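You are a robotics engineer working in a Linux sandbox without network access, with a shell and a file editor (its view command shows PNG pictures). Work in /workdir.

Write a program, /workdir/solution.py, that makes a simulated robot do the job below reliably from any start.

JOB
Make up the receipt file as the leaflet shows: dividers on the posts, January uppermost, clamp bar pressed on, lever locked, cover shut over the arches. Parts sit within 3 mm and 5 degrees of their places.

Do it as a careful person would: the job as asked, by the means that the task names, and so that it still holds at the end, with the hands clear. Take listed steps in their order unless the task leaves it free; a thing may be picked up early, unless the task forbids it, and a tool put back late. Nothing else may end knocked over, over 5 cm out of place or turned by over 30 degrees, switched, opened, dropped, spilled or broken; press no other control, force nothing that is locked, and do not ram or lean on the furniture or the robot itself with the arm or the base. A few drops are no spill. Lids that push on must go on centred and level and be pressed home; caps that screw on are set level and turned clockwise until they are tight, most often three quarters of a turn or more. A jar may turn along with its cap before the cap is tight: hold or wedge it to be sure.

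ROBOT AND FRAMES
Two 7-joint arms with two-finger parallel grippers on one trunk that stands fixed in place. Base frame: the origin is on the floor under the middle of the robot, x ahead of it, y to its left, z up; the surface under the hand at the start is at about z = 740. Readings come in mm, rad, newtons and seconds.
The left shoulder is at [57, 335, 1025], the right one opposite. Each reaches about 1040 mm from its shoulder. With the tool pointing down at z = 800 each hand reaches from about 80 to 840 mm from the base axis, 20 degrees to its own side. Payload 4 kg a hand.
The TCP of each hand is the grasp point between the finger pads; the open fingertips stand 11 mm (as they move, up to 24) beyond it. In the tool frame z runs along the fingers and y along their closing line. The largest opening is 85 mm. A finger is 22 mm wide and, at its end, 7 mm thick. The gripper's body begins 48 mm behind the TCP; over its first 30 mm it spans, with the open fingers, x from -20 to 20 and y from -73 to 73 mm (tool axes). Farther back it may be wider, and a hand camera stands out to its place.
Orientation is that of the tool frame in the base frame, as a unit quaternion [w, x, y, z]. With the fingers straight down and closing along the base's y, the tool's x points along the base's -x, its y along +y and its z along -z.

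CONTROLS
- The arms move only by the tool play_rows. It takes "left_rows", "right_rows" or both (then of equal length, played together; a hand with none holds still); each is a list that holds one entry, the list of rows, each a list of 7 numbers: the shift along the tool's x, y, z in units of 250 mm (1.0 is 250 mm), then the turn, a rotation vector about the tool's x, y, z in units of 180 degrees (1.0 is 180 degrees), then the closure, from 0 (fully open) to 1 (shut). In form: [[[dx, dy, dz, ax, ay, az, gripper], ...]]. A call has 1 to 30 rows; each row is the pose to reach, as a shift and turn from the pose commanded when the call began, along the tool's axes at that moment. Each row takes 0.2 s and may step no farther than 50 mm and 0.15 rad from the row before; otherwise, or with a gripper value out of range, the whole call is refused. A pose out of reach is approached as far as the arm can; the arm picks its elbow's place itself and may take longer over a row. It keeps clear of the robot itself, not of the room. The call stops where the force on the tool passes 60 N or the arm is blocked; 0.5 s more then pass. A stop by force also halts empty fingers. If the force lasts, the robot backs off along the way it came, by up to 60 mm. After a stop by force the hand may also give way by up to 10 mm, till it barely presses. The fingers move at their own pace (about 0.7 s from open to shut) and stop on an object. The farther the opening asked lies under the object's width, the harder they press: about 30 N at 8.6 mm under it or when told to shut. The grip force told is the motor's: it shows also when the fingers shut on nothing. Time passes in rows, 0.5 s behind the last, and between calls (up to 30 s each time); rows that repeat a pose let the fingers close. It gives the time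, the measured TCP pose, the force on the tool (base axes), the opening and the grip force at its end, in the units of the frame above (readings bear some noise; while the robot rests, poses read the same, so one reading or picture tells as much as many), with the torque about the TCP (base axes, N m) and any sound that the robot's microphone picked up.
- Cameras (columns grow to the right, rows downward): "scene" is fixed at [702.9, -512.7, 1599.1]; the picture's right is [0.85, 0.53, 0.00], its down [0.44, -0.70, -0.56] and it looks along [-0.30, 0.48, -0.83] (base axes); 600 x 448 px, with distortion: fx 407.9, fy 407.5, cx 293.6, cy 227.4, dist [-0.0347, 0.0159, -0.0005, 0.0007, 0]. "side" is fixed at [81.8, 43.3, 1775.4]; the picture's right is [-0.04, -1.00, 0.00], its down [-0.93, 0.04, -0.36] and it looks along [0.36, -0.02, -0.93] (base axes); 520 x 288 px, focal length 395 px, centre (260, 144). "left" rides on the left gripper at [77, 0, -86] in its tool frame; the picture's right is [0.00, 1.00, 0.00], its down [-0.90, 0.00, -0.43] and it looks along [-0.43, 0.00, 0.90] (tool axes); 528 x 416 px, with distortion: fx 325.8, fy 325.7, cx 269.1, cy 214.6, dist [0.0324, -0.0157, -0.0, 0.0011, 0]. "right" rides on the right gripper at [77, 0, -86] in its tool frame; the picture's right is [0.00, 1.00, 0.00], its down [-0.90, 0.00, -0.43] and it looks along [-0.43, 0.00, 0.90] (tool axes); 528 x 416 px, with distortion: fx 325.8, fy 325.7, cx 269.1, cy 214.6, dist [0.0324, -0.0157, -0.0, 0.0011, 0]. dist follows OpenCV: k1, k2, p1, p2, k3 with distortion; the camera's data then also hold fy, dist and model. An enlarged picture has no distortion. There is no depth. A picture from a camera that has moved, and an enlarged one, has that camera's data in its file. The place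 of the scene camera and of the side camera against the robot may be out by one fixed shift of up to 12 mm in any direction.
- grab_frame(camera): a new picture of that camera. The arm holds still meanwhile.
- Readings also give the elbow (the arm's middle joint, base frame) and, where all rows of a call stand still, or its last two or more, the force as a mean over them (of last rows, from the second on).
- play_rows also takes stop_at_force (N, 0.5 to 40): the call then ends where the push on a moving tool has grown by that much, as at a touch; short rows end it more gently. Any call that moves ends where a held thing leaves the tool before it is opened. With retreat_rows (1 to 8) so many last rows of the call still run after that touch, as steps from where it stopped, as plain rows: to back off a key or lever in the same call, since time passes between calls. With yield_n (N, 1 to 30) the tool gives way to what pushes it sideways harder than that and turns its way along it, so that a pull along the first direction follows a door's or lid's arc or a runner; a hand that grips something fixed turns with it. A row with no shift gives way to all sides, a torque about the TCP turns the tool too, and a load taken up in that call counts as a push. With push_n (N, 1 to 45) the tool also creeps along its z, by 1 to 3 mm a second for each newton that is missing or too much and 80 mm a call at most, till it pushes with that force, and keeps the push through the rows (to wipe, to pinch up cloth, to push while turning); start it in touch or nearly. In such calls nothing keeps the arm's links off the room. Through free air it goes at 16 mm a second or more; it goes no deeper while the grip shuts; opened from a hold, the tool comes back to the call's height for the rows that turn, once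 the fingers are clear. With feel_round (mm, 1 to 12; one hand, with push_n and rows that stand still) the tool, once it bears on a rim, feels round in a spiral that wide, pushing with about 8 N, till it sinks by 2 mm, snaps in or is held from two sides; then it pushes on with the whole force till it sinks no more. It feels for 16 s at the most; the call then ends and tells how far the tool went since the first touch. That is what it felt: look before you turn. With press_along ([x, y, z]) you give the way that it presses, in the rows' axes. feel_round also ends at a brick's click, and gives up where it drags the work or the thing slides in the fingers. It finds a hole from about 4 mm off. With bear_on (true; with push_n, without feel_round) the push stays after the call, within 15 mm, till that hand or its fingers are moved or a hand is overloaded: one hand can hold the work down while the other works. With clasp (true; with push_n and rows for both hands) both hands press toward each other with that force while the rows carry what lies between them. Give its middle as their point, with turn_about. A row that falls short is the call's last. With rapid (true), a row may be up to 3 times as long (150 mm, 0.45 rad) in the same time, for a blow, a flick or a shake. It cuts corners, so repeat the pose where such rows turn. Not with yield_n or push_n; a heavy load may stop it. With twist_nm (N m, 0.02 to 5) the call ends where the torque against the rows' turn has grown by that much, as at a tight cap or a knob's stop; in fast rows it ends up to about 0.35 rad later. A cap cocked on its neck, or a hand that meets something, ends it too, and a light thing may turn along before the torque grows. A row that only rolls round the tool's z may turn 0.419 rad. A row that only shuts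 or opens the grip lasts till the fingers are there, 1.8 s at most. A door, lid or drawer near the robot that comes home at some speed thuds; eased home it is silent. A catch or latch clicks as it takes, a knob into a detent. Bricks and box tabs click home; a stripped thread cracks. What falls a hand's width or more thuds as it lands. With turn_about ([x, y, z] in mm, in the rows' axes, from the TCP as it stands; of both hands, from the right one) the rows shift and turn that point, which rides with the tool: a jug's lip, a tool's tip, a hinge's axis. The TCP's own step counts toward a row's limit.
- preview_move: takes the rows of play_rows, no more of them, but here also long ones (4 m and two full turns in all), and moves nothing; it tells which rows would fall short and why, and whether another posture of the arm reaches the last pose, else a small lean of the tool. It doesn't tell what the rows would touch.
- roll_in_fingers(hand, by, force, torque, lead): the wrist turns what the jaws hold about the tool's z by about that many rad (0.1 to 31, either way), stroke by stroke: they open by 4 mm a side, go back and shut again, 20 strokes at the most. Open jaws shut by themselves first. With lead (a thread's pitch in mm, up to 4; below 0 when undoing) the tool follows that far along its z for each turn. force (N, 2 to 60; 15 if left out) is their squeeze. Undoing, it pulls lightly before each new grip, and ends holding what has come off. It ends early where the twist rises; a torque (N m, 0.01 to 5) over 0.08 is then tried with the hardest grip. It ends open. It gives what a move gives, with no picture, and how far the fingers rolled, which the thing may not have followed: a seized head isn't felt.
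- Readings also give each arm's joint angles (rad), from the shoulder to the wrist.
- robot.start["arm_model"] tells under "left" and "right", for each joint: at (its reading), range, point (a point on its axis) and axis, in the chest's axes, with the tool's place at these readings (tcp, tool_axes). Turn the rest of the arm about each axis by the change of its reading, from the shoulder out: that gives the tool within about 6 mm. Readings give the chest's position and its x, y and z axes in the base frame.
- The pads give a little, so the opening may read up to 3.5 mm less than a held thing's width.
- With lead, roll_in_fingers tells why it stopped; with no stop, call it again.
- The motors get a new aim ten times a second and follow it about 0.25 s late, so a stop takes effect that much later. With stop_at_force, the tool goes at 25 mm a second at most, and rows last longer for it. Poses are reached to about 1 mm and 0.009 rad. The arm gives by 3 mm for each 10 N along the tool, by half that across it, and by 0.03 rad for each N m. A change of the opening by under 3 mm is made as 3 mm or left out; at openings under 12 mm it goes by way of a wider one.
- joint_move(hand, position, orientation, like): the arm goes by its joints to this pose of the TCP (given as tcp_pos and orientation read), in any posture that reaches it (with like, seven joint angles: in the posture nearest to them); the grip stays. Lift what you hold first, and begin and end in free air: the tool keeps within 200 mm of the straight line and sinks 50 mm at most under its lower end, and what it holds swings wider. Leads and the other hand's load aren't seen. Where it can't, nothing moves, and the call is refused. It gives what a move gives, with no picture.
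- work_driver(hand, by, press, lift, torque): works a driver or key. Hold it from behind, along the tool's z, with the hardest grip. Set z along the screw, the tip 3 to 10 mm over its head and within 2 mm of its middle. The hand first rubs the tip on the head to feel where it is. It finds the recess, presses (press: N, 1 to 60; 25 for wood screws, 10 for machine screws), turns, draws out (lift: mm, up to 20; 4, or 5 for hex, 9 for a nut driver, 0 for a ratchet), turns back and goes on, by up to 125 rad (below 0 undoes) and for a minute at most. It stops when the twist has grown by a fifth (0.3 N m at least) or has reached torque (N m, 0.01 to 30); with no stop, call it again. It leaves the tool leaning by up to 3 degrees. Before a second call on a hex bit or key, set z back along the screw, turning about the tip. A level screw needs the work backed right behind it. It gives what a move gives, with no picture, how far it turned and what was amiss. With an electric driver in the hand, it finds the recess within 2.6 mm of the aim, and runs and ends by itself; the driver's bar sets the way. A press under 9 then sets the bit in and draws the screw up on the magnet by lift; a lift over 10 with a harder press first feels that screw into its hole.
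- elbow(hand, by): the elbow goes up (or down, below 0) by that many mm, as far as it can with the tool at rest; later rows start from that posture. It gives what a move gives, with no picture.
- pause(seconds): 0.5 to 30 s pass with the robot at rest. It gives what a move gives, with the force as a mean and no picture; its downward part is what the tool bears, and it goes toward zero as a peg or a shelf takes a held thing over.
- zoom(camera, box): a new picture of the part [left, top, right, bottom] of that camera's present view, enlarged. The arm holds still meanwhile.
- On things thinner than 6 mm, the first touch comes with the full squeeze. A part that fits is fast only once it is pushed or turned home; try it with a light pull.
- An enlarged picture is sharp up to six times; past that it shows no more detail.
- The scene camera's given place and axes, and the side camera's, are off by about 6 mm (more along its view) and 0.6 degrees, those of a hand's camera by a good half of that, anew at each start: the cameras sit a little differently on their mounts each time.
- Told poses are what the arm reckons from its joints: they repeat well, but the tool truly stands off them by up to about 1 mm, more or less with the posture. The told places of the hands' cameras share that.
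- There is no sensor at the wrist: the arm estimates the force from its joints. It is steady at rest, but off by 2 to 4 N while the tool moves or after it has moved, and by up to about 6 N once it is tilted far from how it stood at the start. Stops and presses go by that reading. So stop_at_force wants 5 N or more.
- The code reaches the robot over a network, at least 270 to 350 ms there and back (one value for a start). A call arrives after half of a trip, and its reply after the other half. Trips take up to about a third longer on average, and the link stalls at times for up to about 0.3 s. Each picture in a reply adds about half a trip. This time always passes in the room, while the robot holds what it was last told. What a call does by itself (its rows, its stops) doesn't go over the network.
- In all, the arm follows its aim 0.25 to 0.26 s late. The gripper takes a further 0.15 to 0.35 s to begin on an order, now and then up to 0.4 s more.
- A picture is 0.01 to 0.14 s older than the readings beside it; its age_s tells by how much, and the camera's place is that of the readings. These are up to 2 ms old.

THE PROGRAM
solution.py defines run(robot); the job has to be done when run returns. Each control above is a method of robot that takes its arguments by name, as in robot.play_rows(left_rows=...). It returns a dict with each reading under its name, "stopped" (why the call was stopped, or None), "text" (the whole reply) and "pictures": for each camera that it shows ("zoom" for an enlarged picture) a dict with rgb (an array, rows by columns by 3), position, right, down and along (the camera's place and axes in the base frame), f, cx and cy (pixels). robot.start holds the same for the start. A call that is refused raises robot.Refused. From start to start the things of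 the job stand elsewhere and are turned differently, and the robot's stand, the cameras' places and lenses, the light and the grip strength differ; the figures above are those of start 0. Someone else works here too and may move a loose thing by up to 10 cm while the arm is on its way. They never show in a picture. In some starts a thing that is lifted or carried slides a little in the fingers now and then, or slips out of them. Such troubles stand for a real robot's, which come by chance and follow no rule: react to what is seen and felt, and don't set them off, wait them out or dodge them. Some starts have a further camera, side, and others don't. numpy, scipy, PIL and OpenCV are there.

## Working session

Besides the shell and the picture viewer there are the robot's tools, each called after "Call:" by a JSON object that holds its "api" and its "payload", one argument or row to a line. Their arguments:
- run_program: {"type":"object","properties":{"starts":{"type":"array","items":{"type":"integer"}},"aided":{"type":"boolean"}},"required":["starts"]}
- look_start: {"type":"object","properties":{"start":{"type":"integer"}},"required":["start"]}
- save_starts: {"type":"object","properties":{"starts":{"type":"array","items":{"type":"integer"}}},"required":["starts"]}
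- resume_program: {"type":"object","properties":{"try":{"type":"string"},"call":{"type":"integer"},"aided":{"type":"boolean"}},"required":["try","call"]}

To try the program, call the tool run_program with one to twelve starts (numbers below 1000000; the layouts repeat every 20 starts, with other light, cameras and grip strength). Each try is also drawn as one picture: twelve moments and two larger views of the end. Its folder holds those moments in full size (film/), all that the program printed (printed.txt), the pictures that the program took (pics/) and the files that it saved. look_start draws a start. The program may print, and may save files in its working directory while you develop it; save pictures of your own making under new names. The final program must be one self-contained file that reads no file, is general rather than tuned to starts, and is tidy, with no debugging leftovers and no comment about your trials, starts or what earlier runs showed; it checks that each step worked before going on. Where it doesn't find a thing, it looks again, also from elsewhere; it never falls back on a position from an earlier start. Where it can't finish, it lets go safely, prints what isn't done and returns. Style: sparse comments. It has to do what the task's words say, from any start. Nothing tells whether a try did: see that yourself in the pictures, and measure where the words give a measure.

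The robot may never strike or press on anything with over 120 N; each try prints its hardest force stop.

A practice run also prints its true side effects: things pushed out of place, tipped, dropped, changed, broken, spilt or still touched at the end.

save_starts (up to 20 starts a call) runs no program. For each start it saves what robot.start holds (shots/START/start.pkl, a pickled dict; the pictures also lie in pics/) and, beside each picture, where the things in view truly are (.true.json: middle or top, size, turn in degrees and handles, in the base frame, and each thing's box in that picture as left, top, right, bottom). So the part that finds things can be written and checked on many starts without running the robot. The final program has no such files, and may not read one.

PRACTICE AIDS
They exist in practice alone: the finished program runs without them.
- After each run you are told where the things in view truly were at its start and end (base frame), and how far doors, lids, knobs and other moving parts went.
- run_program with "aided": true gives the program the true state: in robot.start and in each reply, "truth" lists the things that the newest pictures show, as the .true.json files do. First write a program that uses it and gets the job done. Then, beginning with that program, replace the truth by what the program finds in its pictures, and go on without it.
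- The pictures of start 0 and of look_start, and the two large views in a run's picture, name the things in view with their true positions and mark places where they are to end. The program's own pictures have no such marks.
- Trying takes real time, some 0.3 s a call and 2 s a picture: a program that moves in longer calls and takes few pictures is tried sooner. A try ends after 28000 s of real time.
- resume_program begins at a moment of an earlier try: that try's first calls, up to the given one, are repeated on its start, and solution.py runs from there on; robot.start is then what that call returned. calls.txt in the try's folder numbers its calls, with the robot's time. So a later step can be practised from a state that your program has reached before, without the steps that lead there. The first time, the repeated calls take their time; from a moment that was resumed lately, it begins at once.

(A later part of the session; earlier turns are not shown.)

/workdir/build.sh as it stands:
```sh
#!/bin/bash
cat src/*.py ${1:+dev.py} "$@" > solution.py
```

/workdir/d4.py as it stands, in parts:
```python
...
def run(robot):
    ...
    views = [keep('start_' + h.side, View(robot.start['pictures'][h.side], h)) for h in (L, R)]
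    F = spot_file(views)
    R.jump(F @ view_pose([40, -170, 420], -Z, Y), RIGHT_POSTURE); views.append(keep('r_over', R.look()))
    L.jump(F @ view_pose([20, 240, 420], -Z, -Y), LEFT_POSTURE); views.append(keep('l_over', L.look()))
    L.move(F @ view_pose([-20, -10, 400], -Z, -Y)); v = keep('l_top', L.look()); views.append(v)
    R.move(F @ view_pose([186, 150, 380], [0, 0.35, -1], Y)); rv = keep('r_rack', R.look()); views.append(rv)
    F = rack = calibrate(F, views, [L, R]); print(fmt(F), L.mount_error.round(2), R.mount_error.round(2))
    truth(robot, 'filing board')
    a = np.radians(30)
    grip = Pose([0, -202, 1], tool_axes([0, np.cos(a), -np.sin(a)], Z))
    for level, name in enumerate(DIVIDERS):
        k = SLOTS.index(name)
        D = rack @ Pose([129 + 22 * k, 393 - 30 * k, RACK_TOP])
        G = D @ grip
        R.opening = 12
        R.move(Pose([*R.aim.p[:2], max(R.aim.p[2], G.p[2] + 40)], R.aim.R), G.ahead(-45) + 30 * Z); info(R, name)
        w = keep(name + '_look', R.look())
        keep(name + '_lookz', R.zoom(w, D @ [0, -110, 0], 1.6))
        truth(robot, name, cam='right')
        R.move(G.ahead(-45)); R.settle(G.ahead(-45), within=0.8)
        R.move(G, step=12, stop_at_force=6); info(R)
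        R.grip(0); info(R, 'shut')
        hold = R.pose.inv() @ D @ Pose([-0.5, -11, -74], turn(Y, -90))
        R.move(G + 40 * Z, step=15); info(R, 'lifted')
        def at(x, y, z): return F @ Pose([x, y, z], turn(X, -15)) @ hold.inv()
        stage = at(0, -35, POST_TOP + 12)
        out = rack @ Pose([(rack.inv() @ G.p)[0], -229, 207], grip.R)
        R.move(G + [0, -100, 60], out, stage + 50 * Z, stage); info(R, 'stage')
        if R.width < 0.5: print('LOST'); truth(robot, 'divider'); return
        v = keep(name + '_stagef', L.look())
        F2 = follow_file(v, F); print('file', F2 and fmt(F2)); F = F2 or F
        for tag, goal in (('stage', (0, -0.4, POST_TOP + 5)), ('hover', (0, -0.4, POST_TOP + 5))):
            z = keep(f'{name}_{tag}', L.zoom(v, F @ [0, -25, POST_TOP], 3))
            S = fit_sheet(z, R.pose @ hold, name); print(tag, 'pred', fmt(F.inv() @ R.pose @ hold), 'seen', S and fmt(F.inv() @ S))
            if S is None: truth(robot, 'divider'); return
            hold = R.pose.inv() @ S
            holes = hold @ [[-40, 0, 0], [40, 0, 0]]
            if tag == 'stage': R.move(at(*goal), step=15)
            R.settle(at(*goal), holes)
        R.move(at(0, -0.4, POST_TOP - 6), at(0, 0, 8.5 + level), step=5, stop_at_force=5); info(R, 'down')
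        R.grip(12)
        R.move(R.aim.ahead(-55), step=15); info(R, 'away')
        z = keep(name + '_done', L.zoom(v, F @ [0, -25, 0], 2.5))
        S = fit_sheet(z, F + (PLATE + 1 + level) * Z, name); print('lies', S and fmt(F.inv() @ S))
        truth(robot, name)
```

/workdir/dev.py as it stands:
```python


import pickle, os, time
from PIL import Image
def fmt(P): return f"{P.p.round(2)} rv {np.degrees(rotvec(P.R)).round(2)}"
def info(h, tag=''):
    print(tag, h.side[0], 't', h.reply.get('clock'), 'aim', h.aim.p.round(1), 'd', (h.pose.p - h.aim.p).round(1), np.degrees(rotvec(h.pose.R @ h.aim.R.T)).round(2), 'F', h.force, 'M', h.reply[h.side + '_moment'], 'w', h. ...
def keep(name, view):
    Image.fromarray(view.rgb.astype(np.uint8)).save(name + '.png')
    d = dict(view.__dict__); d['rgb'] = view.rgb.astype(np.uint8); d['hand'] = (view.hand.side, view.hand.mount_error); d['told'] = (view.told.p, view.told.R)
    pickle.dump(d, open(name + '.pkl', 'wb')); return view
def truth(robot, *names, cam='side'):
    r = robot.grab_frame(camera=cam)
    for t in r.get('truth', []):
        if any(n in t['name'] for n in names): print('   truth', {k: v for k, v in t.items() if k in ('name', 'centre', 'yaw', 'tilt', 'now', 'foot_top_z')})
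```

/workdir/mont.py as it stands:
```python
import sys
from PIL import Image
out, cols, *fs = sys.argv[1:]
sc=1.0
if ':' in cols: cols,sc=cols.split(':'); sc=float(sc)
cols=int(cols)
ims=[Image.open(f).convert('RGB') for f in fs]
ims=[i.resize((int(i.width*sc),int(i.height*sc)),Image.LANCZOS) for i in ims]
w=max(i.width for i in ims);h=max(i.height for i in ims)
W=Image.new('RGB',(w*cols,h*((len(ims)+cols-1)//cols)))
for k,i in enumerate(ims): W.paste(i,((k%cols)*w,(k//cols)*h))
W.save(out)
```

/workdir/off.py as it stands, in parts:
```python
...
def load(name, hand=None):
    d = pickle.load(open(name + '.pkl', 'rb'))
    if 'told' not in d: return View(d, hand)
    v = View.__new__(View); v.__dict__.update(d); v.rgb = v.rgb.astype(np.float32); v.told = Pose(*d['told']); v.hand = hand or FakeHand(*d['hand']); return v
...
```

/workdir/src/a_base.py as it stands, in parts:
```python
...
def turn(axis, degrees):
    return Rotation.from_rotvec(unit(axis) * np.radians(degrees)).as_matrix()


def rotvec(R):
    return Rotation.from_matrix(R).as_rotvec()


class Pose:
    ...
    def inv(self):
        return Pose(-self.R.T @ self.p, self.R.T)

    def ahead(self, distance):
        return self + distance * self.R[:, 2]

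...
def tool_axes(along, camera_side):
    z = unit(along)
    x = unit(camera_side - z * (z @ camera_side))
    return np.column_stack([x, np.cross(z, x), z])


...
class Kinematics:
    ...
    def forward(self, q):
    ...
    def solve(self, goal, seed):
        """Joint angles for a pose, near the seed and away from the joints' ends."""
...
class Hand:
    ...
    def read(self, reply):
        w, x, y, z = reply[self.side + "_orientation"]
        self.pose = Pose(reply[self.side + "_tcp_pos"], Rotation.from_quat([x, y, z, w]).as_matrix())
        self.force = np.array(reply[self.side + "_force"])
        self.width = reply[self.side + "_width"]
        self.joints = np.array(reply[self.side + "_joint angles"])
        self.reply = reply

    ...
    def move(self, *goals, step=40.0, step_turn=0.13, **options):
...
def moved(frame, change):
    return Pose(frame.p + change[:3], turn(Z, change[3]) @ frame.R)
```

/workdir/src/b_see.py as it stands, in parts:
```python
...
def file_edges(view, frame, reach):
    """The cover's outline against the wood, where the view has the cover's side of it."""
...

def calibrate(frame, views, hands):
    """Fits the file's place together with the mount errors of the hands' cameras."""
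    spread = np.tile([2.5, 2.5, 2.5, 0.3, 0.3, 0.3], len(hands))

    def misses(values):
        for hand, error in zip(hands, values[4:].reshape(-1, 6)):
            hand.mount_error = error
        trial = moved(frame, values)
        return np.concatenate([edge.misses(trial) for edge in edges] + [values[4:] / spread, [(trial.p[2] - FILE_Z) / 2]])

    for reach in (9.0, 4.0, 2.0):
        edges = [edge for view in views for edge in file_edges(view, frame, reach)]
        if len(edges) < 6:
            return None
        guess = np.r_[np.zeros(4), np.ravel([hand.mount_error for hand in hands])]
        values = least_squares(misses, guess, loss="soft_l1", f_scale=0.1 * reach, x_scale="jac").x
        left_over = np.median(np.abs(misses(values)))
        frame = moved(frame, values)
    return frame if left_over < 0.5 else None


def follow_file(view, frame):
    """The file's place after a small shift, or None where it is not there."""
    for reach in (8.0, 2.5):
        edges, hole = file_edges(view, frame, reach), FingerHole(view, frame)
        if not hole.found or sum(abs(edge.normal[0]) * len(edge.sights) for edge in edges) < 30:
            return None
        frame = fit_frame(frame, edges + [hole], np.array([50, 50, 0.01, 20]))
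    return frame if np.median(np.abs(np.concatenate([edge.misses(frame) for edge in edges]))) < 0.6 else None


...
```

```bash
cd /workdir; cat runs/012_start0/printed.txt | cut -c1-230 | head -60; cat runs/012_start6/calls.txt | tail -5 | cut -c1-400; cd runs/012_start0; python ../../mont.py ../../tmp/m.png 3 purple_done.png blue_done.png yellow_done.png purple_look.png blue_look.png yellow_look.png
```

```text
[382.35 -21.97 750.36] rv [ 0.    0.   -0.03] [0.76 0.01 3.99 0.11 0.23 0.28] [ 3.84 -2.63 -3.03 -0.11 -0.64  0.32]
   truth {'name': 'filing board', 'centre': [465.0, 70.0, 758.0], 'yaw': -90.0, 'tilt': 0, 'foot_top_z': [740.0, 776.0]}
purple r t 22.8 aim [533.4 100.  949.9] d [-0.1 -0.6 -0.1] [ 0.05 -0.04  0.1 ] F [-0.2  1.4 -1.2] M [0.24, 0.0, 0.03] w 12.3 
   truth {'name': 'purple divider', 'centre': [535.0, 230.0, 822.0], 'yaw': -90.0, 'tilt': 91, 'foot_top_z': [748.0, 896.0]}
 r t 28.5 aim [533.4 138.9 897.4] d [-0.  -0.3 -0.5] [-0.09 -0.04  0.1 ] F [ 0.2  0.  -1.2] M [0.28, 0.13, 0.04] w 12.3 
shut r t 30.3 aim [533.4 138.9 897.4] d [ 0.5 -0.2 -0.1] [-0.09 -0.4   0.08] F [ 2.1  1.  -1.7] M [0.3, -0.07, -0.01] w 1.2 
lifted r t 31.9 aim [533.4 138.9 937.4] d [-0.1  0.1  0.1] [-0.09 -0.04  0.1 ] F [-0.9  2.6 -3.5] M [0.33, 0.07, -0.11] w 1.2 
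stage r t 38.1 aim [ 457.2 -242.   859.5] d [-0.4 -0.5  0.3] [-0.09 -0.11  0.  ] F [ 0.4  3.6 -1.5] M [0.28, 0.03, 0.33] w 1.2 
file [382.47 -21.97 750.36] rv [0.   0.   0.01]
stage pred [ -0.42 -35.6   60.43] rv [-15.09  -0.1   -0.05] seen [ -0.67 -36.64  59.62] rv [-15.09  -0.14   0.23]
hover pred [8.500e-01 2.000e-02 5.359e+01] rv [-15.17  -0.16  -0.11] seen [ 1.14  0.18 53.64] rv [-15.17  -0.15  -0.18]
down r t 54.3 aim [ 456.7 -206.3  808.2] d [ 0.1  0.1 -0.7] [-0.31 -0.3  -0.22] F [ 0.7  3.3 -1.4] M [0.15, 0.08, 0.28] w 1.2 
away r t 58.0 aim [ 484.1 -252.4  820.6] d [ 0.2 -0.1  0.1] [-0.31 -0.3  -0.22] F [ 1.2  2.5 -2.3] M [0.36, 0.12, 0.33] w 12.0 
lies [ 1.11 -0.82 16.23] rv [0.   0.   1.64]
   truth {'name': 'purple divider', 'centre': [386.0, -122.0, 759.0], 'yaw': -88.0, 'tilt': 5, 'foot_top_z': [748.0, 771.0]}
blue r t 63.2 aim [599.4   9.9 949.9] d [0.3 0.3 0.8] [-0.2  -0.43 -0.03] F [ 1.3  1.7 -1.4] M [0.18, 0.13, 0.25] w 12.0 
   truth {'name': 'blue divider', 'centre': [601.0, 140.0, 822.0], 'yaw': -90.0, 'tilt': 91, 'foot_top_z': [748.0, 896.0]}
 r t 68.9 aim [599.4  48.9 897.4] d [ 0.8 -0.3 -0.5] [-0.2  -0.29  0.05] F [ 0.8  1.3 -1.7] M [0.35, 0.09, 0.16] w 12.0 
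shut r t 70.9 aim [599.4  48.9 897.4] d [ 0.5 -0.1 -0.3] [-0.16 -0.61 -0.04] F [ 2.5  1.3 -1.5] M [0.32, -0.03, 0.11] w 1.2 
lifted r t 72.5 aim [599.4  48.9 937.4] d [ 0.3 -0.2 -0.3] [-0.31 -0.26  0.16] F [ 1.   1.9 -3.7] M [0.47, 0.1, 0.11] w 1.2 
stage r t 78.4 aim [ 457.2 -241.8  859.4] d [-0.3  0.  -1. ] [-0.02 -0.34 -0.03] F [ 0.9  4.2 -1.9] M [0.24, 0.23, 0.5] w 1.2 
file [382.31 -22.   750.36] rv [ 0.    0.   -0.05]
stage pred [  0.23 -34.94  59.05] rv [-1.502e+01 -3.400e-01 -1.000e-02] seen [  0.3  -36.6   58.34] rv [-15.02  -0.36   0.16]
hover pred [ 1.000e-02 -6.100e-01  5.367e+01] rv [-15.07  -0.21   0.  ] seen [ 0.1  -0.32 53.06] rv [-15.07  -0.21   0.03]
down r t 92.1 aim [ 456.1 -205.8  809.7] d [-0.5  0.   0.6] [0.29 0.05 0.  ] F [ 1.4  2.8 -0.8] M [0.56, 0.17, 0.42] w 1.2 
away r t 95.7 aim [ 483.5 -251.8  822.3] d [-0.2 -0.  -0.2] [0.2  0.03 0.02] F [ 0.8  2.5 -2. ] M [0.35, 0.14, 0.2] w 12.0 
lies [ 1.51 -0.23 19.  ] rv [0.   0.   1.88]
   truth {'name': 'blue divider', 'centre': [386.0, -121.0, 762.0], 'yaw': -88.0, 'tilt': 4, 'foot_top_z': [752.0, 772.0]}
green r t 101.0 aim [555.4  70.  949.9] d [-0.9 -0.1  1.4] [ 0.27 -0.04  0.1 ] F [ 0.1  1.2 -3.3] M [0.5, 0.08, -0.09] w 12.0 
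   truth {'name': 'green divider', 'centre': [557.0, 200.0, 822.0], 'yaw': -90.0, 'tilt': 91, 'foot_top_z': [748.0, 896.0]}
 r t 106.7 aim [555.4 108.9 897.4] d [-0.5 -0.   0.1] [0.2  0.03 0.14] F [ 0.2  1.  -1.9] M [0.38, 0.04, 0.13] w 12.0 
shut r t 108.5 aim [555.4 108.9 897.4] d [-0.  -0.1  0.3] [ 0.2  -0.47  0.04] F [ 2.4  1.8 -2. ] M [0.25, -0.17, 0.02] w 1.6 
lifted r t 110.2 aim [555.4 108.9 937.4] d [-0.7 -0.1  0.5] [0.16 0.07 0.07] F [ 0.8  2.5 -3.6] M [0.3, 0.06, 0.13] w 1.2 
stage r t 116.3 aim [ 457.4 -241.8  860. ] d [-0.7  0.1 -0.9] [ 0.34 -0.19  0.32] F [ 0.3  4.2 -1.3] M [0.09, 0.1, 0.29] w 1.2 
file [382.16 -21.8  750.36] rv [ 0.    0.   -0.09]
stage pred [ -1.43 -35.22  60.57] rv [-14.66  -0.23   0.33] seen [ -0.81 -36.4   60.  ] rv [-14.66  -0.24   0.35]
hover pred [-1.17 -1.34 53.75] rv [-15.13  -0.03   0.17] seen [-1.52 -1.27 53.53] rv [-15.13  -0.05   0.35]
down r t 132.4 aim [ 456.3 -205.8  810.7] d [ 0.6 -0.5  0.6] [ 0.46 -0.06  0.02] F [0.6 2.6 0.5] M [0.69, 0.1, 0.28] w 1.2 
away r t 136.1 aim [ 483.4 -252.   823.2] d [ 0.4 -0.4  0.3] [-0.36  0.14 -0.07] F [ 0.8  3.9 -2.4] M [0.36, 0.2, 0.3] w 12.0 
lies [ 1.81 -0.71 19.53] rv [0.   0.   1.16]
   truth {'name': 'green divider', 'centre': [385.0, -121.0, 764.0], 'yaw': -89.0, 'tilt': 5, 'foot_top_z': [753.0, 774.0]}
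pink r t 141.3 aim [621.4 -20.1 949.9] d [ 0.1  0.5 -0.2] [-0.31  0.32  0.13] F [ 0.7  2.2 -2.9] M [0.26, 0.24, 0.06] w 12.0 
   truth {'name': 'pink divider', 'centre': [623.0, 110.0, 822.0], 'yaw': -90.0, 'tilt': 91, 'foot_top_z': [748.0, 896.0]}
 r t 147.1 aim [621.4  18.9 897.4] d [-0.4  0.1 -1. ] [-0.09  0.04 -0.04] F [ 0.3  1.3 -1.2] M [0.24, 0.05, -0.03] w 12.0 
shut r t 148.9 aim [621.4  18.9 897.4] d [ 0.1  0.  -0.9] [-0.09 -0.32 -0.06] F [ 2.8  0.8 -0.8] M [0.11, -0.19, 0.01] w 1.6 
lifted r t 150.5 aim [621.4  18.9 937.4] d [ 0.   0.  -0.7] [-0.2   0.07  0.07] F [ 0.7  1.3 -1.8] M [0.24, 0.1, 0.06] w 1.2 
stage r t 156.1 aim [ 456.  -241.6  859.8] d [-0.3 -0.2  0.6] [-0.15 -0.05  0.22] F [ 0.2  3.3 -1.3] M [0.19, 0.05, 0.24] w 1.2 
file [382.24 -21.8  750.36] rv [ 0.    0.   -0.09]
stage pred [ -1.   -35.65  60.68] rv [-15.15  -0.08   0.21] seen [ -0.67 -36.56  60.63] rv [-15.15  -0.08   0.25]
hover pred [1.030e+00 3.000e-02 5.419e+01] rv [-14.59  -0.27  -0.26] seen [-0.13 -0.64 53.74] rv [-14.59  -0.3   -0.02]
down r t 167.7 aim [ 456.  -205.3  811.2] d [-0.1 -0.6  0.1] [ 0.61 -0.39  0.19] F [ 0.3  2.  -2.5] M [0.88, 0.27, 0.3] w 1.2 
away r t 171.3 aim [ 483.3 -251.4  823.7] d [-0.3 -0.5 -0.2] [ 0.03 -0.18 -0.24] F [ 0.5  3.7 -2. ] M [0.34, 0.06, 0.24] w 12.0 
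lies [ 1.38 -0.65 21.33] rv [0.   0.   1.19]
   truth {'name': 'pink divider', 'centre': [385.0, -121.0, 763.0], 'yaw': -89.0, 'tilt': 4, 'foot_top_z': [754.0, 772.0]}
orange r t 176.7 aim [511.4 130.  949.9] d [-0.2 -0.8  0.9] [-0.02 -0.47  0.04] F [ 0.5  2.2 -3.5] M [0.47, 0.1, 0.05] w 12.0 
   truth {'name': 'orange divider', 'centre': [513.0, 260.0, 822.0], 'yaw': -90.0, 'tilt': 91, 'foot_top_z': [748.0, 896.0]}
 r t 182.3 aim [511.5 169.  897.4] d [ 0.4 -0.2  0.1] [-0.02 -0.39 -0.1 ] F [ 0.8  2.  -3.6] M [0.44, 0.08, 0.09] w 12.0 
shut r t 184.1 aim [511.5 169.  897.4] d [ 0.7 -0.3  0.1] [-0.02 -0.61 -0.04] F [ 1.6  1.9 -3.5] M [0.45, -0.07, 0.02] w 1.2 
lifted r t 185.7 aim [511.5 169.  937.4] d [ 0.7 -0.4  0.7] [ 0.2  -0.17 -0.16] F [ 0.8  1.1 -3.3] M [0.43, 0.12, 0.11] w 1.2 
stage r t 192.2 aim [ 457.  -242.   859.3] d [-0.6 -0.2 -0.4] [ 0.13 -0.28  0.04] F [ 1.2  3.5 -2.3] M [0.2, 0.08, 0.31] w 1.2 
17 32.1 s play_rows
18 37.5 s play_rows
19 37.8 s grab_frame
20 38.4 s zoom
21 39.1 s grab_frame
```

View /workdir/tmp/m.png

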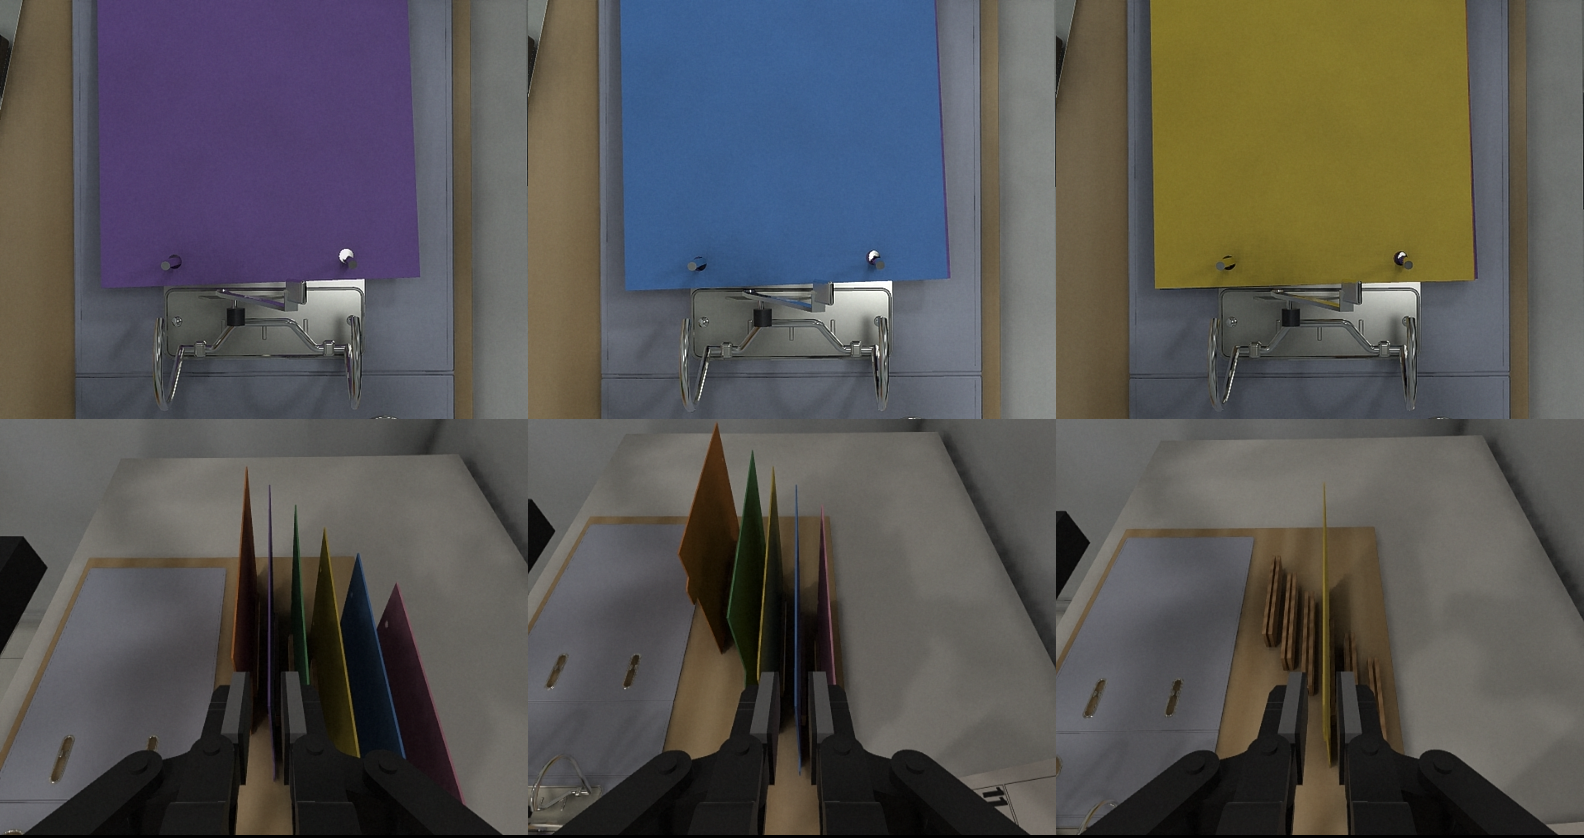

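```bash
cd /workdir
cat > tmp/a.py <<'E'
exec(open('/workdir/off.py').read())
import json
for s in range(20):
    st=pickle.load(open(f'shots/{s}/start.pkl','rb'))
    T={}
    for f in glob.glob(f'shots/{s}/pics/*.true.json'):
        for t in json.load(open(f))['things']: T[t['name']]=t
    print(s,T['filing board']['centre'],T['filing board']['foot_top_z'],T['filing board']['yaw'],np.array(T['receipt file']['centre'])-T['filing board']['centre'],st['chest position'],np.round(st['chest axes'][0],3), 'bar',np.array(T['clamp bar']['centre'])-T['filing board']['centre']+[83,92,8],T['clamp bar']['yaw'],T['clamp bar']['tilt'])
st=pickle.load(open(f'shots/6/start.pkl','rb'))
K=Kinematics(st,'right'); print(K.limits.T)
E
python tmp/a.py; cat an1.py | head -40; head -c 600 runs/012_start6/calls.txt
```

```text
0 [465.0, 70.0, 758.0] [740.0, 776.0] -90.0 [ -83. -177.   16.] [-0.1, -0.0, 1024.8] [1. 0. 0.] bar [131. -94.   6.] 168.0 0
1 [465.0, 20.0, 758.0] [740.0, 776.0] -90.0 [ -83. -177.   16.] [0.1, -0.0, 1024.8] [1. 0. 0.] bar [ 201. -148.    6.] -36.0 0
2 [415.0, -30.0, 758.0] [740.0, 776.0] -90.0 [ -83. -177.   16.] [0.0, 0.0, 1024.9] [1. 0. 0.] bar [212. -65.   6.] -62.0 0
3 [465.0, 20.0, 758.0] [740.0, 776.0] -90.0 [ -83. -177.   16.] [0.2, -0.2, 1024.8] [1. 0. 0.] bar [ 177. -121.   15.] 143.0 11
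4 [515.0, 20.0, 758.0] [740.0, 776.0] -90.0 [ -83. -177.   16.] [-0.0, -0.1, 1024.8] [1. 0. 0.] bar [ 168. -152.    5.] 110.0 96
5 [465.0, -80.0, 758.0] [740.0, 776.0] -90.0 [ -83. -177.   16.] [0.2, 0.0, 1024.8] [1. 0. 0.] bar [ 203. -101.   16.] 177.0 0
6 [465.0, -130.0, 758.0] [740.0, 776.0] -90.0 [ -83. -177.   16.] [0.0, -0.0, 1024.8] [1. 0. 0.] bar [ 145. -101.    6.] -179.0 0
7 [515.0, 20.0, 758.0] [740.0, 776.0] -90.0 [ -83. -177.   16.] [-0.0, -0.1, 1024.7] [1. 0. 0.] bar [203. -28.   6.] 76.0 0
8 [415.0, -30.0, 758.0] [740.0, 776.0] -90.0 [ -83. -177.   16.] [-0.1, -0.0, 1024.5] [1. 0. 0.] bar [213. -53.  14.] 163.0 37
9 [465.0, 20.0, 758.0] [740.0, 776.0] -90.0 [ -83. -177.   16.] [0.0, 0.0, 1024.8] [1. 0. 0.] bar [ 221. -156.    6.] -107.0 0
10 [415.0, -80.0, 758.0] [740.0, 776.0] -90.0 [ -83. -177.   16.] [-0.0, -0.1, 1024.8] [1. 0. 0.] bar [222. -74.  12.] -123.0 9
11 [465.0, 20.0, 758.0] [740.0, 776.0] -90.0 [ -83. -177.   16.] [-0.1, -0.0, 1024.7] [1. 0. 0.] bar [ 169. -126.   15.] 168.0 9
12 [465.0, -30.0, 758.0] [740.0, 776.0] -90.0 [ -83. -177.   16.] [0.2, -0.0, 1024.9] [1. 0. 0.] bar [ 193. -121.   16.] 128.0 13
13 [415.0, 70.0, 758.0] [740.0, 776.0] -90.0 [ -83. -177.   16.] [-0.0, 0.1, 1024.7] [1. 0. 0.] bar [213. -27.   6.] 70.0 0
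14 [415.0, -80.0, 758.0] [740.0, 776.0] -90.0 [ -83. -177.   16.] [-0.0, -0.2, 1024.9] [1. 0. 0.] bar [161. -67.  13.] 148.0 8
15 [465.0, -30.0, 758.0] [740.0, 776.0] -90.0 [ -83. -177.   16.] [-0.1, -0.1, 1024.9] [1. 0. 0.] bar [ 92. 180.   9.] -14.0 0
16 [515.0, 20.0, 758.0] [740.0, 776.0] -90.0 [ -83. -177.   16.] [0.0, -0.1, 1024.7] [1. 0. 0.] bar [194.  -9.  13.] 4.0 7
17 [515.0, -30.0, 758.0] [740.0, 776.0] -90.0 [ -83. -177.   16.] [-0.0, 0.1, 1025.0] [1. 0. 0.] bar [216. -91.   6.] -82.0 0
18 [465.0, 20.0, 758.0] [740.0, 776.0] -90.0 [ -83. -177.   16.] [-0.1, 0.0, 1024.8] [1. 0. 0.] bar [ 170. -125.   14.] -120.0 14
19 [415.0, 20.0, 758.0] [740.0, 776.0] -90.0 [ -83. -177.   16.] [-0.1, -0.0, 1024.8] [1. 0. 0.] bar [ 185. -131.   14.] 35.0 9
[[-3.05433 -2.19911 -3.05433  0.03491 -3.05433 -2.04204 -3.05433]
 [ 3.05433  2.19911  3.05433  2.53073  3.05433  2.04204  3.05433]]
from lib import *
import sys
st=pickle.load(open('shots/0/start.pkl','rb'))
K={h:Kin(st,h) for h in ('left','right')}
rng=np.random.default_rng(0)
def sols(h,p,R,n=25):
    k=K[h]; out=[]
    for i in range(n):
        q0=rng.uniform(k.lim[:,0],k.lim[:,1])*0.8; q0[1]=abs(q0[1])*0.7; q0[0]*=0.5
        def pull(q):
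            m=np.minimum(q-k.lim[:,0],k.lim[:,1]-q); 
            return -0.1*np.sign(q-k.lim.mean(1))*np.exp(-m/0.4)*3
        q,e=k.ik(np.array(p,float),R,q0,pull=pull)
        if e<1e-3:
            m=np.minimum(q-k.lim[:,0],k.lim[:,1]-q).min(); pts=k.fk(q)[2]
            if pts[3][2]>950 and q[1]>0: out.append((m,q,pts[3],pts[5]))
    out.sort(key=lambda a:-a[0]); res=[]
    for o in out:
        if all(np.abs(o[1]-r[1]).max()>1.0 for r in res): res.append(o)
    return res
def show(h,p,R,tag='',n=2):
    S=sols(h,p,R)
    if not S: print(tag,'none')
    for m,q,e,w in S[:n]: print(tag,'m %.2f'%m,q.round(2),'elb',e.round(),'wr',w.round())
def toolR(z,x):
    z=np.array(z,float);x=np.array(x,float);z/=np.linalg.norm(z);x-=z*(x@z);x/=np.linalg.norm(x); return np.c_[x,np.cross(z,x),z]
if __name__=='__main__':
  for s in range(20):
    d=pickle.load(open(f'shots/{s}/start.pkl','rb')); print(s,d['left_tcp_pos'],d['left_joint angles'],d['right_tcp_pos'],d['right_joint angles'])
  for al in (30,45,60):
    for side in (1,):
        a=np.radians(al); Rr=toolR([0,np.cos(a),-np.sin(a)],[0,side*np.sin(a),side*np.cos(a)])
        for dx,dy in [(-50,0),(50,-50),(0,-200),(-50,-150)]:
            tag=f'al{al} s{side} {dx},{dy}'
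            show('right',[513+dx,170+dy,884],Rr,tag+' rack1',1)
            T=rot(X,-15)@rot(Y,90)
            show('right',np.array([382+dx,-20+dy,800])+rot(X,-15)@[62,-185,0],T@Rr,tag+' file ',1)
1 4.3 s joint_move
2 4.6 s grab_frame
3 11.3 s joint_move
4 11.6 s grab_frame
5 14.3 s play_rows
6 14.6 s grab_frame
7 18.1 s play_rows
8 18.4 s grab_frame
9 19.3 s grab_frame
10 22.6 s play_rows
11 22.9 s grab_frame
12 23.6 s zoom
13 24.2 s grab_frame
14 25.6 s play_rows
15 28.4 s play_rows
16 30.4 s play_rows
17 32.1 s play_rows
18 37.5 s play_rows
19 37.8 s grab_frame
20 38.4 s zoom
21 39.1 s grab_frame
```

View /workdir/runs/012_start6/film.png

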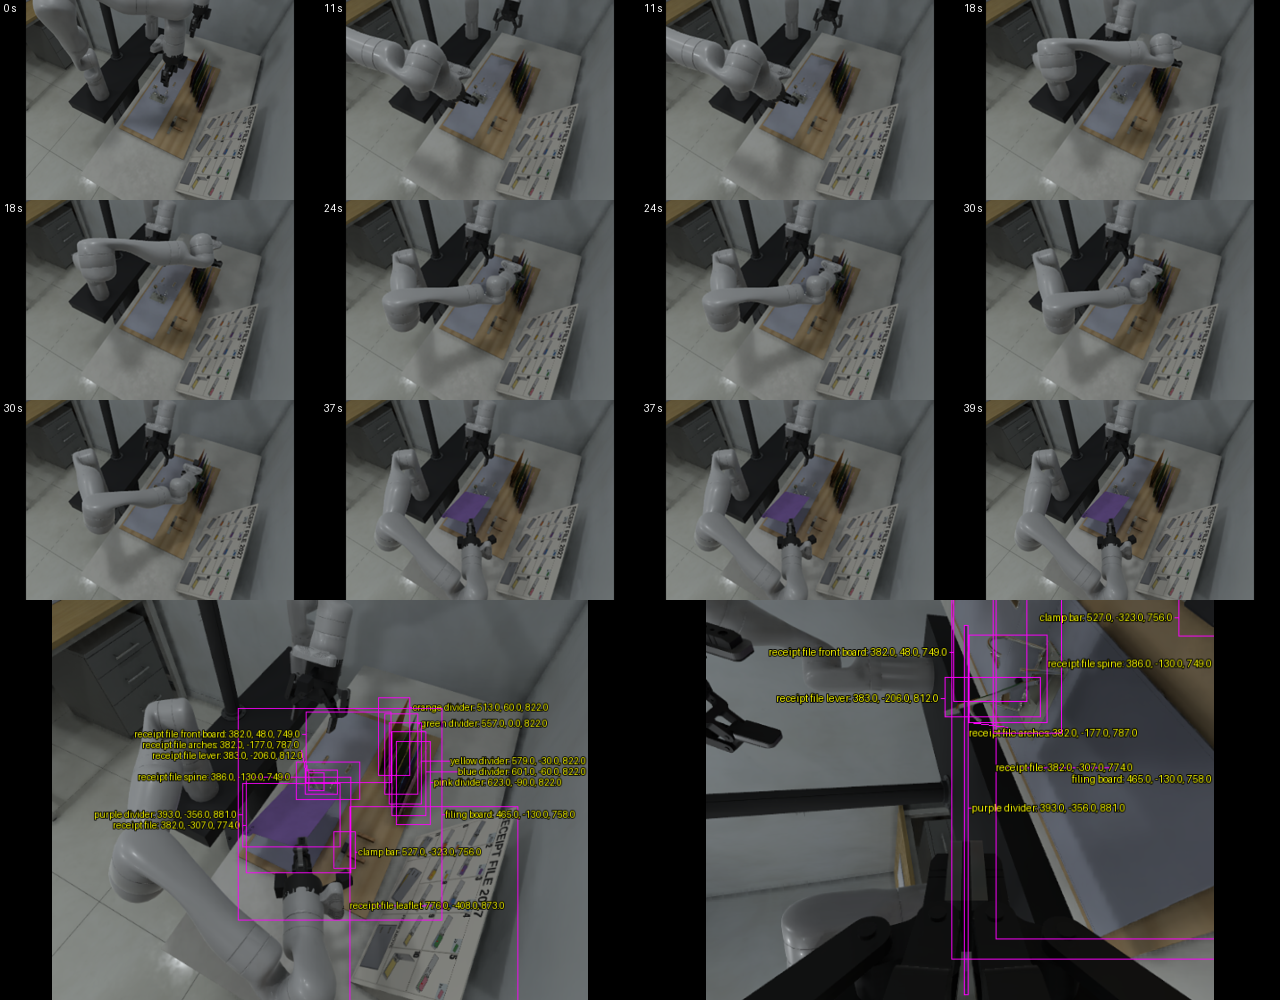

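```bash
cd /workdir; cat > tmp/a.py <<'E'
exec(open('/workdir/off.py').read())
st=pickle.load(open(f'shots/6/start.pkl','rb'))
K=Kinematics(st,'right')
def swivel(goal,seed):
    q=K.solve(goal,seed); out=[]
    for sgn in (1,-1):
        p=q.copy(); last=None
        for i in range(60):
            tool,pts,axes=K.forward(p)
            J=np.r_[np.cross(axes,tool.p-pts).T/300,axes.T]
            e=np.r_[(goal.p-tool.p)/300,rotvec(goal.R@tool.R.T)]
            n=np.linalg.svd(J)[2][-1]
            if last is None: n=n*sgn
            elif n@last<0: n=-n
            last=n
            if np.linalg.norm(e)<0.02: out.append((sgn*i,p.copy(),pts[3].copy()))
            p=p+np.linalg.pinv(J)@e+0.06*n
    return sorted(out,key=lambda a:a[0])
if __name__=='__main__':
  for fx,fy in ((382,-222),(432,-122),(382,-22),(332,-172)):
    F=Pose([fx,fy,750])
    for al in (30,20,10,0):
        a=np.radians(al)
        grip=Pose([0,-202,1],tool_axes([0,np.cos(a),-np.sin(a)],Z))
        hold=grip.inv()@Pose([-0.5,-11,-74],turn(Y,-90))
        for nm,(y,z) in (('stage+50',(-35,110)),('low',(0,9))):
            G=F@Pose([0,y,z],turn(X,-15))@hold.inv()
            S=swivel(G,(0.6,1.1,-0.9,1.0,-0.5,1.8,1.0))
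            S=[s for s in S if s[2][2]>900]
            if not S: print(fx,fy,al,nm,'none'); continue
            b=min(S,key=lambda s:abs(s[1][5])); w=max(S,key=lambda s:abs(s[1][5]))
            print(fx,fy,al,nm,'best',b[1].round(2),b[2].round(),'worst q6',w[1][5].round(2),w[2].round())
E
python tmp/a.py; cp tmp/a.py swiv.py
```

```text
382 -222 30 stage+50 best [-0.89  1.46 -1.    0.86  0.02  2.1   0.43] [ 316. -659. 1078.] worst q6 3.04 [ 461. -427.  943.]
382 -222 30 low best [-0.82  1.56 -0.83  0.89  0.02  1.96  0.6 ] [ 341. -643. 1035.] worst q6 2.85 [ 458. -392.  903.]
382 -222 20 stage+50 best [-1.03  1.44 -1.06  1.02  0.01  1.91  0.39] [ 267. -691. 1086.] worst q6 3.08 [ 459. -430.  933.]
382 -222 20 low best [-0.96  1.53 -0.88  1.06  0.01  1.76  0.57] [ 294. -679. 1046.] worst q6 2.86 [ 457. -392.  901.]
382 -222 10 stage+50 best [-1.17  1.43 -1.12  1.18  0.02  1.71  0.36] [ 214. -716. 1090.] worst q6 3.08 [ 458. -431.  932.]
382 -222 10 low best [-1.11  1.53 -0.95  1.23  0.02  1.56  0.53] [ 241. -709. 1049.] worst q6 2.85 [ 458. -391.  903.]
382 -222 0 stage+50 best [-1.31  1.42 -1.17  1.35  0.01  1.51  0.35] [ 160. -733. 1093.] worst q6 3.09 [ 457. -432.  930.]
382 -222 0 low best [-1.25  1.53 -1.    1.39  0.02  1.36  0.52] [ 187. -731. 1047.] worst q6 2.84 [ 459. -392.  906.]
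432 -122 30 stage+50 best [-0.76  1.5  -1.14  0.89  0.04  1.94  0.27] [ 359. -624. 1060.] worst q6 2.94 [ 477. -346.  971.]
432 -122 30 low best [-0.68  1.61 -0.98  0.88  0.03  1.82  0.44] [ 381. -602. 1014.] worst q6 2.82 [ 462. -324.  901.]
432 -122 20 stage+50 best [-0.9   1.48 -1.18  1.09  0.03  1.71  0.25] [ 313. -664. 1069.] worst q6 2.95 [ 477. -340.  968.]
432 -122 20 low best [-0.82  1.57 -1.    1.09  0.01  1.59  0.44] [ 340. -644. 1030.] worst q6 2.83 [ 462. -312.  900.]
432 -122 10 stage+50 best [-1.04  1.46 -1.21  1.28  0.03  1.49  0.25] [ 265. -694. 1076.] worst q6 2.95 [ 477. -334.  965.]
432 -122 10 low best [-0.96  1.56 -1.04  1.29  0.01  1.36  0.43] [ 294. -680. 1034.] worst q6 2.82 [ 462. -303.  901.]
432 -122 0 stage+50 best [-1.16  1.45 -1.23  1.46  0.02  1.25  0.26] [ 216. -717. 1081.] worst q6 2.96 [ 476. -329.  963.]
432 -122 0 low best [-1.09  1.56 -1.07  1.48  0.01  1.12  0.44] [ 247. -707. 1033.] worst q6 2.81 [ 462. -295.  904.]
382 -22 30 stage+50 best [-0.8   1.46 -1.18  1.32  0.02  1.57  0.22] [ 345. -635. 1078.] worst q6 3.14 [ 455. -235.  915.]
382 -22 30 low best [-0.7   1.57 -1.01  1.29  0.02  1.46  0.39] [ 377. -607. 1032.] worst q6 2.85 [ 442. -202.  902.]
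382 -22 20 stage+50 best [-0.93  1.45 -1.22  1.49  0.03  1.35  0.21] [ 302. -669. 1082.] worst q6 3.12 [ 456. -234.  920.]
382 -22 20 low best [-0.83  1.56 -1.05  1.46  0.03  1.23  0.38] [ 337. -647. 1033.] worst q6 2.85 [ 441. -198.  902.]
382 -22 10 stage+50 best [-1.05  1.44 -1.24  1.65  0.03  1.13  0.21] [ 258. -696. 1085.] worst q6 3.11 [ 457. -233.  922.]
382 -22 10 low best [-0.95  1.55 -1.05  1.64  0.    1.    0.41] [ 298. -677. 1038.] worst q6 2.85 [ 440. -195.  903.]
382 -22 0 stage+50 best [-1.17  1.44 -1.26  1.82  0.02  0.9   0.23] [ 215. -716. 1087.] worst q6 3.11 [ 457. -233.  925.]
382 -22 0 low best [-1.07  1.58 -1.08  1.81  0.03  0.77  0.41] [ 255. -703. 1025.] worst q6 2.84 [ 439. -192.  905.]
332 -172 30 stage+50 best [-1.    1.38 -1.01  1.24  0.02  1.85  0.42] [ 277. -681. 1108.] worst q6 2.88 [ 473. -351.  944.]
332 -172 30 low best [-0.89  1.48 -0.81  1.25  0.    1.7   0.61] [ 316. -661. 1069.] worst q6 2.77 [ 464. -318.  907.]
332 -172 20 stage+50 best [-1.14  1.39 -1.1   1.36  0.03  1.69  0.37] [ 225. -709. 1105.] worst q6 2.9 [ 472. -363.  946.]
332 -172 20 low best [-1.04  1.48 -0.89  1.38  0.02  1.53  0.56] [ 264. -696. 1066.] worst q6 2.78 [ 464. -328.  906.]
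332 -172 10 stage+50 best [-1.27  1.38 -1.12  1.5   0.01  1.51  0.37] [ 174. -726. 1111.] worst q6 2.91 [ 471. -375.  946.]
332 -172 10 low best [-1.18  1.48 -0.92  1.52  0.01  1.35  0.56] [ 213. -719. 1069.] worst q6 2.8 [ 463. -337.  904.]
332 -172 0 stage+50 best [-1.4   1.39 -1.17  1.64  0.01  1.32  0.36] [ 119. -739. 1107.] worst q6 2.92 [ 470. -386.  946.]
332 -172 0 low best [-1.32  1.5  -0.98  1.66  0.03  1.16  0.55] [ 157. -738. 1060.] worst q6 2.81 [ 462. -346.  900.]
```

```bash
cd /workdir
python - <<'E'
s=open('src/b_see.py').read()
a=s.index('def calibrate'); b=s.index('def follow_file')
s=s[:a]+'''def calibrate(frame, views, hands):
    """Fits the file's place together with the mount errors of the hands' cameras."""
    spread = np.tile([2.5, 2.5, 2.5, 0.3, 0.3, 0.3], len(hands))

    def place(values):
        for hand, error in zip(hands, values[3:].reshape(-1, 6)):
            hand.mount_error = error
        return moved(frame, np.insert(values[:3], 2, 0))

    def misses(values):
        trial = place(values)
        return np.concatenate([edge.misses(trial) for edge in edges] + [values[3:] / spread])

    for reach in (9.0, 4.0, 2.0):
        edges = [edge for view in views for edge in file_edges(view, frame, reach)]
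        if len(edges) < 6:
            return None
        guess = np.r_[np.zeros(3), np.ravel([hand.mount_error for hand in hands])]
        values = least_squares(misses, guess, loss="soft_l1", f_scale=0.1 * reach, x_scale="jac").x
        left_over = np.median(np.abs(misses(values)))
        frame = place(values)
    return frame if left_over < 0.5 else None


'''+s[b:]
open('src/b_see.py','w').write(s)
s=open('d4.py').read()
s=s.replace("np.radians(30)","np.radians(20)").replace("Pose([0, -202, 1]","Pose([0, -202, 6]").replace("stage + 50 * Z","stage + 30 * Z").replace("G.ahead(-45) + 30 * Z","G.ahead(-45) + 40 * Z")
s=s.replace("info(R, 'stage')","info(R, 'stage'); print(R.joints)")
s=s.replace("""        R.grip(12)
        R.move(R.aim.ahead(-55), step=15); info(R, 'away')
""","""        if level < 2: truth(robot, name)
        R.grip(12)
        if level < 2:
            truth(robot, name); R.move(R.aim.ahead(-20), step=15); truth(robot, name); R.move(R.aim.ahead(-35), step=15)
        else: R.move(R.aim.ahead(-55), step=15)
        info(R, 'away')
""")
open('d4.py','w').write(s)
E
./build.sh d4.py
```

```text
(no output)
```

Call:
{"api": "run_program", "payload": {
  "starts": [6],
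  "aided": true
}}

```text
start 6: the program ran to its end; ended at 255 s after 163 calls; force stops 0; side effects: none; picture: runs/013_start6/film.png
truly, at the start (base frame, mm): purple divider middle [535.0, 30.0, 822.0], turned -90.0 degrees; blue divider middle [601.0, -60.0, 822.0], turned -90.0 degrees; green divider middle [557.0, 0.0, 822.0], turned -90.0 degrees; pink divider middle [623.0, -90.0, 822.0], turned -90.0 degrees; orange divider middle [513.0, 60.0, 822.0], turned -90.0 degrees; yellow divider middle [579.0, -30.0, 822.0], turned -90.0 degrees; clamp bar middle [527.0, -323.0, 756.0], turned -179.0 degrees; receipt file lever middle [383.0, -206.0, 812.0], turned to 68.0 degrees (shut 0.0, open 68.0); receipt file arches middle [382.0, -177.0, 787.0], turned to 24.0 degrees (shut 0.0, open 25.0); receipt file middle [382.0, -307.0, 774.0], turned -90.0 degrees; receipt file front board middle [382.0, 48.0, 749.0], turned to -0.0 degrees (shut 101.0, open 0.0); filing board middle [465.0, -130.0, 758.0], turned -90.0 degrees; receipt file spine middle [386.0, -130.0, 749.0], turned to 0.0 degrees (shut 90.0, open 0.0); receipt file upper eyelet spring middle [384.0, -56.0, 750.0], slid to 0.0 (shut 0.0, open 2.0); receipt file lower eyelet spring middle [380.0, -56.0, 750.0], slid to -0.0 (shut 0.0, open 2.0); receipt file leaflet middle [776.0, -408.0, 873.0], turned -93.0 degrees
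truly, at the end (base frame, mm): purple divider middle [382.0, -322.0, 752.0], turned -90.0 degrees; blue divider middle [383.0, -323.0, 753.0], turned -90.0 degrees; green divider middle [383.0, -323.0, 754.0], turned -90.0 degrees; pink divider middle [384.0, -323.0, 755.0], turned -90.0 degrees; orange divider middle [384.0, -323.0, 756.0], turned -90.0 degrees; yellow divider middle [384.0, -323.0, 757.0], turned -90.0 degrees; clamp bar middle [527.0, -323.0, 756.0], turned -179.0 degrees; receipt file middle [382.0, -307.0, 774.0], turned -90.0 degrees; receipt file lever middle [383.0, -206.0, 812.0], turned to 68.0 degrees (shut 0.0, open 68.0); receipt file arches middle [382.0, -177.0, 787.0], turned to 24.0 degrees (shut 0.0, open 25.0); receipt file leaflet middle [776.0, -408.0, 873.0], turned -93.0 degrees; receipt file spine middle [386.0, -130.0, 749.0], turned to 0.0 degrees (shut 90.0, open 0.0); filing board middle [465.0, -130.0, 758.0], turned -90.0 degrees; receipt file front board middle [382.0, 48.0, 749.0], turned to -0.0 degrees (shut 101.0, open 0.0)
truly, parts that move: receipt file lever turns from 0 (shut) to 68 (open) degrees: 68 at the start, 68 to 68 on the way, 68 at the end; receipt file arches turns from 0 (shut) to 25 (open) degrees: 24 at the start, 24 to 24 on the way, 24 at the end; receipt file front board turns from 101 (shut) to 0 (open) degrees: -0 at the start, -0 to -0 on the way, -0 at the end; receipt file spine turns from 90 (shut) to 0 (open) degrees: 0 at the start, 0 to 0 on the way, 0 at the end; receipt file upper eyelet spring slides from 0 (shut) to 2 (open) mm: 0 at the start, 0 to 0 on the way, 0 at the end; receipt file lower eyelet spring slides from 0 (shut) to 2 (open) mm: -0 at the start, -0 to -0 on the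 way, -0 at the end
 [-0.6  0.1  0.7] [ 0.19 -0.11  0.12] F [ 1.  -1.  -1.6] M [0.22, 0.14, 0.03] w 1.2 
stage r t 195.2 aim [ 463.3 -442.9  859.5] d [-0.  -0.   0.4] [ 0.14 -0.46  0.15] F [ 0.  -0.3 -0.9] M [0.09, 0.05, -0.03] w 1.2 
[-1.011  1.536 -1.075  0.962  0.096  1.904  0.433]
file [ 383.18 -222.85  750.  ] rv [ 0.    0.   -0.09]
stage pred [ -0.11 -35.14  60.79] rv [-14.86  -0.48   0.08] seen [  1.45 -36.15  59.  ] rv [-14.86  -0.49   0.21]
hover pred [-0.36 -0.26 53.76] rv [-15.11  -0.04  -0.11] seen [-0.61 -0.72 53.47] rv [-15.11  -0.04  -0.12]
down r t 209.1 aim [ 461.7 -406.5  813.5] d [ 0.3 -0.8  0.1] [ 0.2   0.09 -0.05] F [-0.3  0.4 -1.6] M [0.12, 0.07, 0.05] w 1.2 
away r t 212.7 aim [ 480.3 -456.6  826.8] d [-0.3 -0.2  0.3] [ 0.2   0.09 -0.05] F [ 0.  -0.7 -0.9] M [0.15, 0.18, -0.12] w 12.0 
lies [ 1.49 -1.52  6.36] rv [0.   0.   0.18]
   truth {'name': 'orange divider', 'centre': [384.0, -323.0, 756.0], 'yaw': -90.0, 'tilt': 0, 'foot_top_z': [755.0, 758.0]}
yellow r t 218.1 aim [ 578.4 -164.   957.4] d [-0.6 -0.1  1.2] [ 0.19 -0.34  0.16] F [-0.2 -0.6 -1.5] M [0.29, -0.14, -0.05] w 12.0 
   truth {'name': 'yellow divider', 'centre': [579.0, -30.0, 822.0], 'yaw': -90.0, 'tilt': 91, 'foot_top_z': [748.0, 896.0]}
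 r t 225.3 aim [ 578.4 -121.7  902. ] d [ 0.6 -0.8 -0.6] [-0.1   0.18  0.13] F [ 0.4  1.  -0.4] M [0.01, -0.13, -0.02] w 12.0 
shut r t 227.1 aim [ 578.4 -121.7  902. ] d [ 0.9 -0.9 -0.5] [-0.1   0.05  0.03] F [ 1.5  0.9 -0.5] M [-0.02, -0.23, -0.07] w 1.2 
lifted r t 228.7 aim [ 578.4 -121.7  942. ] d [ 0.5 -0.3  0. ] [-0.1   0.05  0.03] F [-1.5 -0.1 -2.3] M [0.29, -0.07, -0.28] w 1.2 
stage r t 234.3 aim [ 462.3 -443.7  859. ] d [-0.2 -0.7  0.8] [ 0.05 -0.13  0.13] F [ 0.1  1.1 -0.5] M [-0.11, 0.09, 0.01] w 1.2 
[-1.016  1.546 -1.103  0.958  0.119  1.911  0.408]
file [ 383.26 -222.91  750.  ] rv [ 0.    0.   -0.09]
stage pred [ -0.63 -35.78  61.42] rv [-14.95  -0.14   0.11] seen [  0.91 -36.85  59.36] rv [-14.95  -0.13   0.03]
hover pred [-4.000e-02  2.000e-01  5.444e+01] rv [-14.95   0.28   0.12] seen [-2.100e-01 -1.000e-02  5.398e+01] rv [-14.95   0.28   0.13]
down r t 250.5 aim [ 461.3 -407.4  814.4] d [-0.2 -0.6 -0.4] [-0.1   0.18  0.03] F [-0.2  0.  -1.4] M [0.06, 0.12, -0.15] w 1.2 
away r t 254.1 aim [ 480.2 -457.3  827.7] d [-0.2 -0.2 -0.5] [-0.1   0.18  0.03] F [-1.4  0.6 -1.7] M [0.06, -0.02, -0.19] w 12.0 
lies None
   truth {'name': 'yellow divider', 'centre': [384.0, -323.0, 757.0], 'yaw': -90.0, 'tilt': 0, 'foot_top_z': [756.0, 759.0]}
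```

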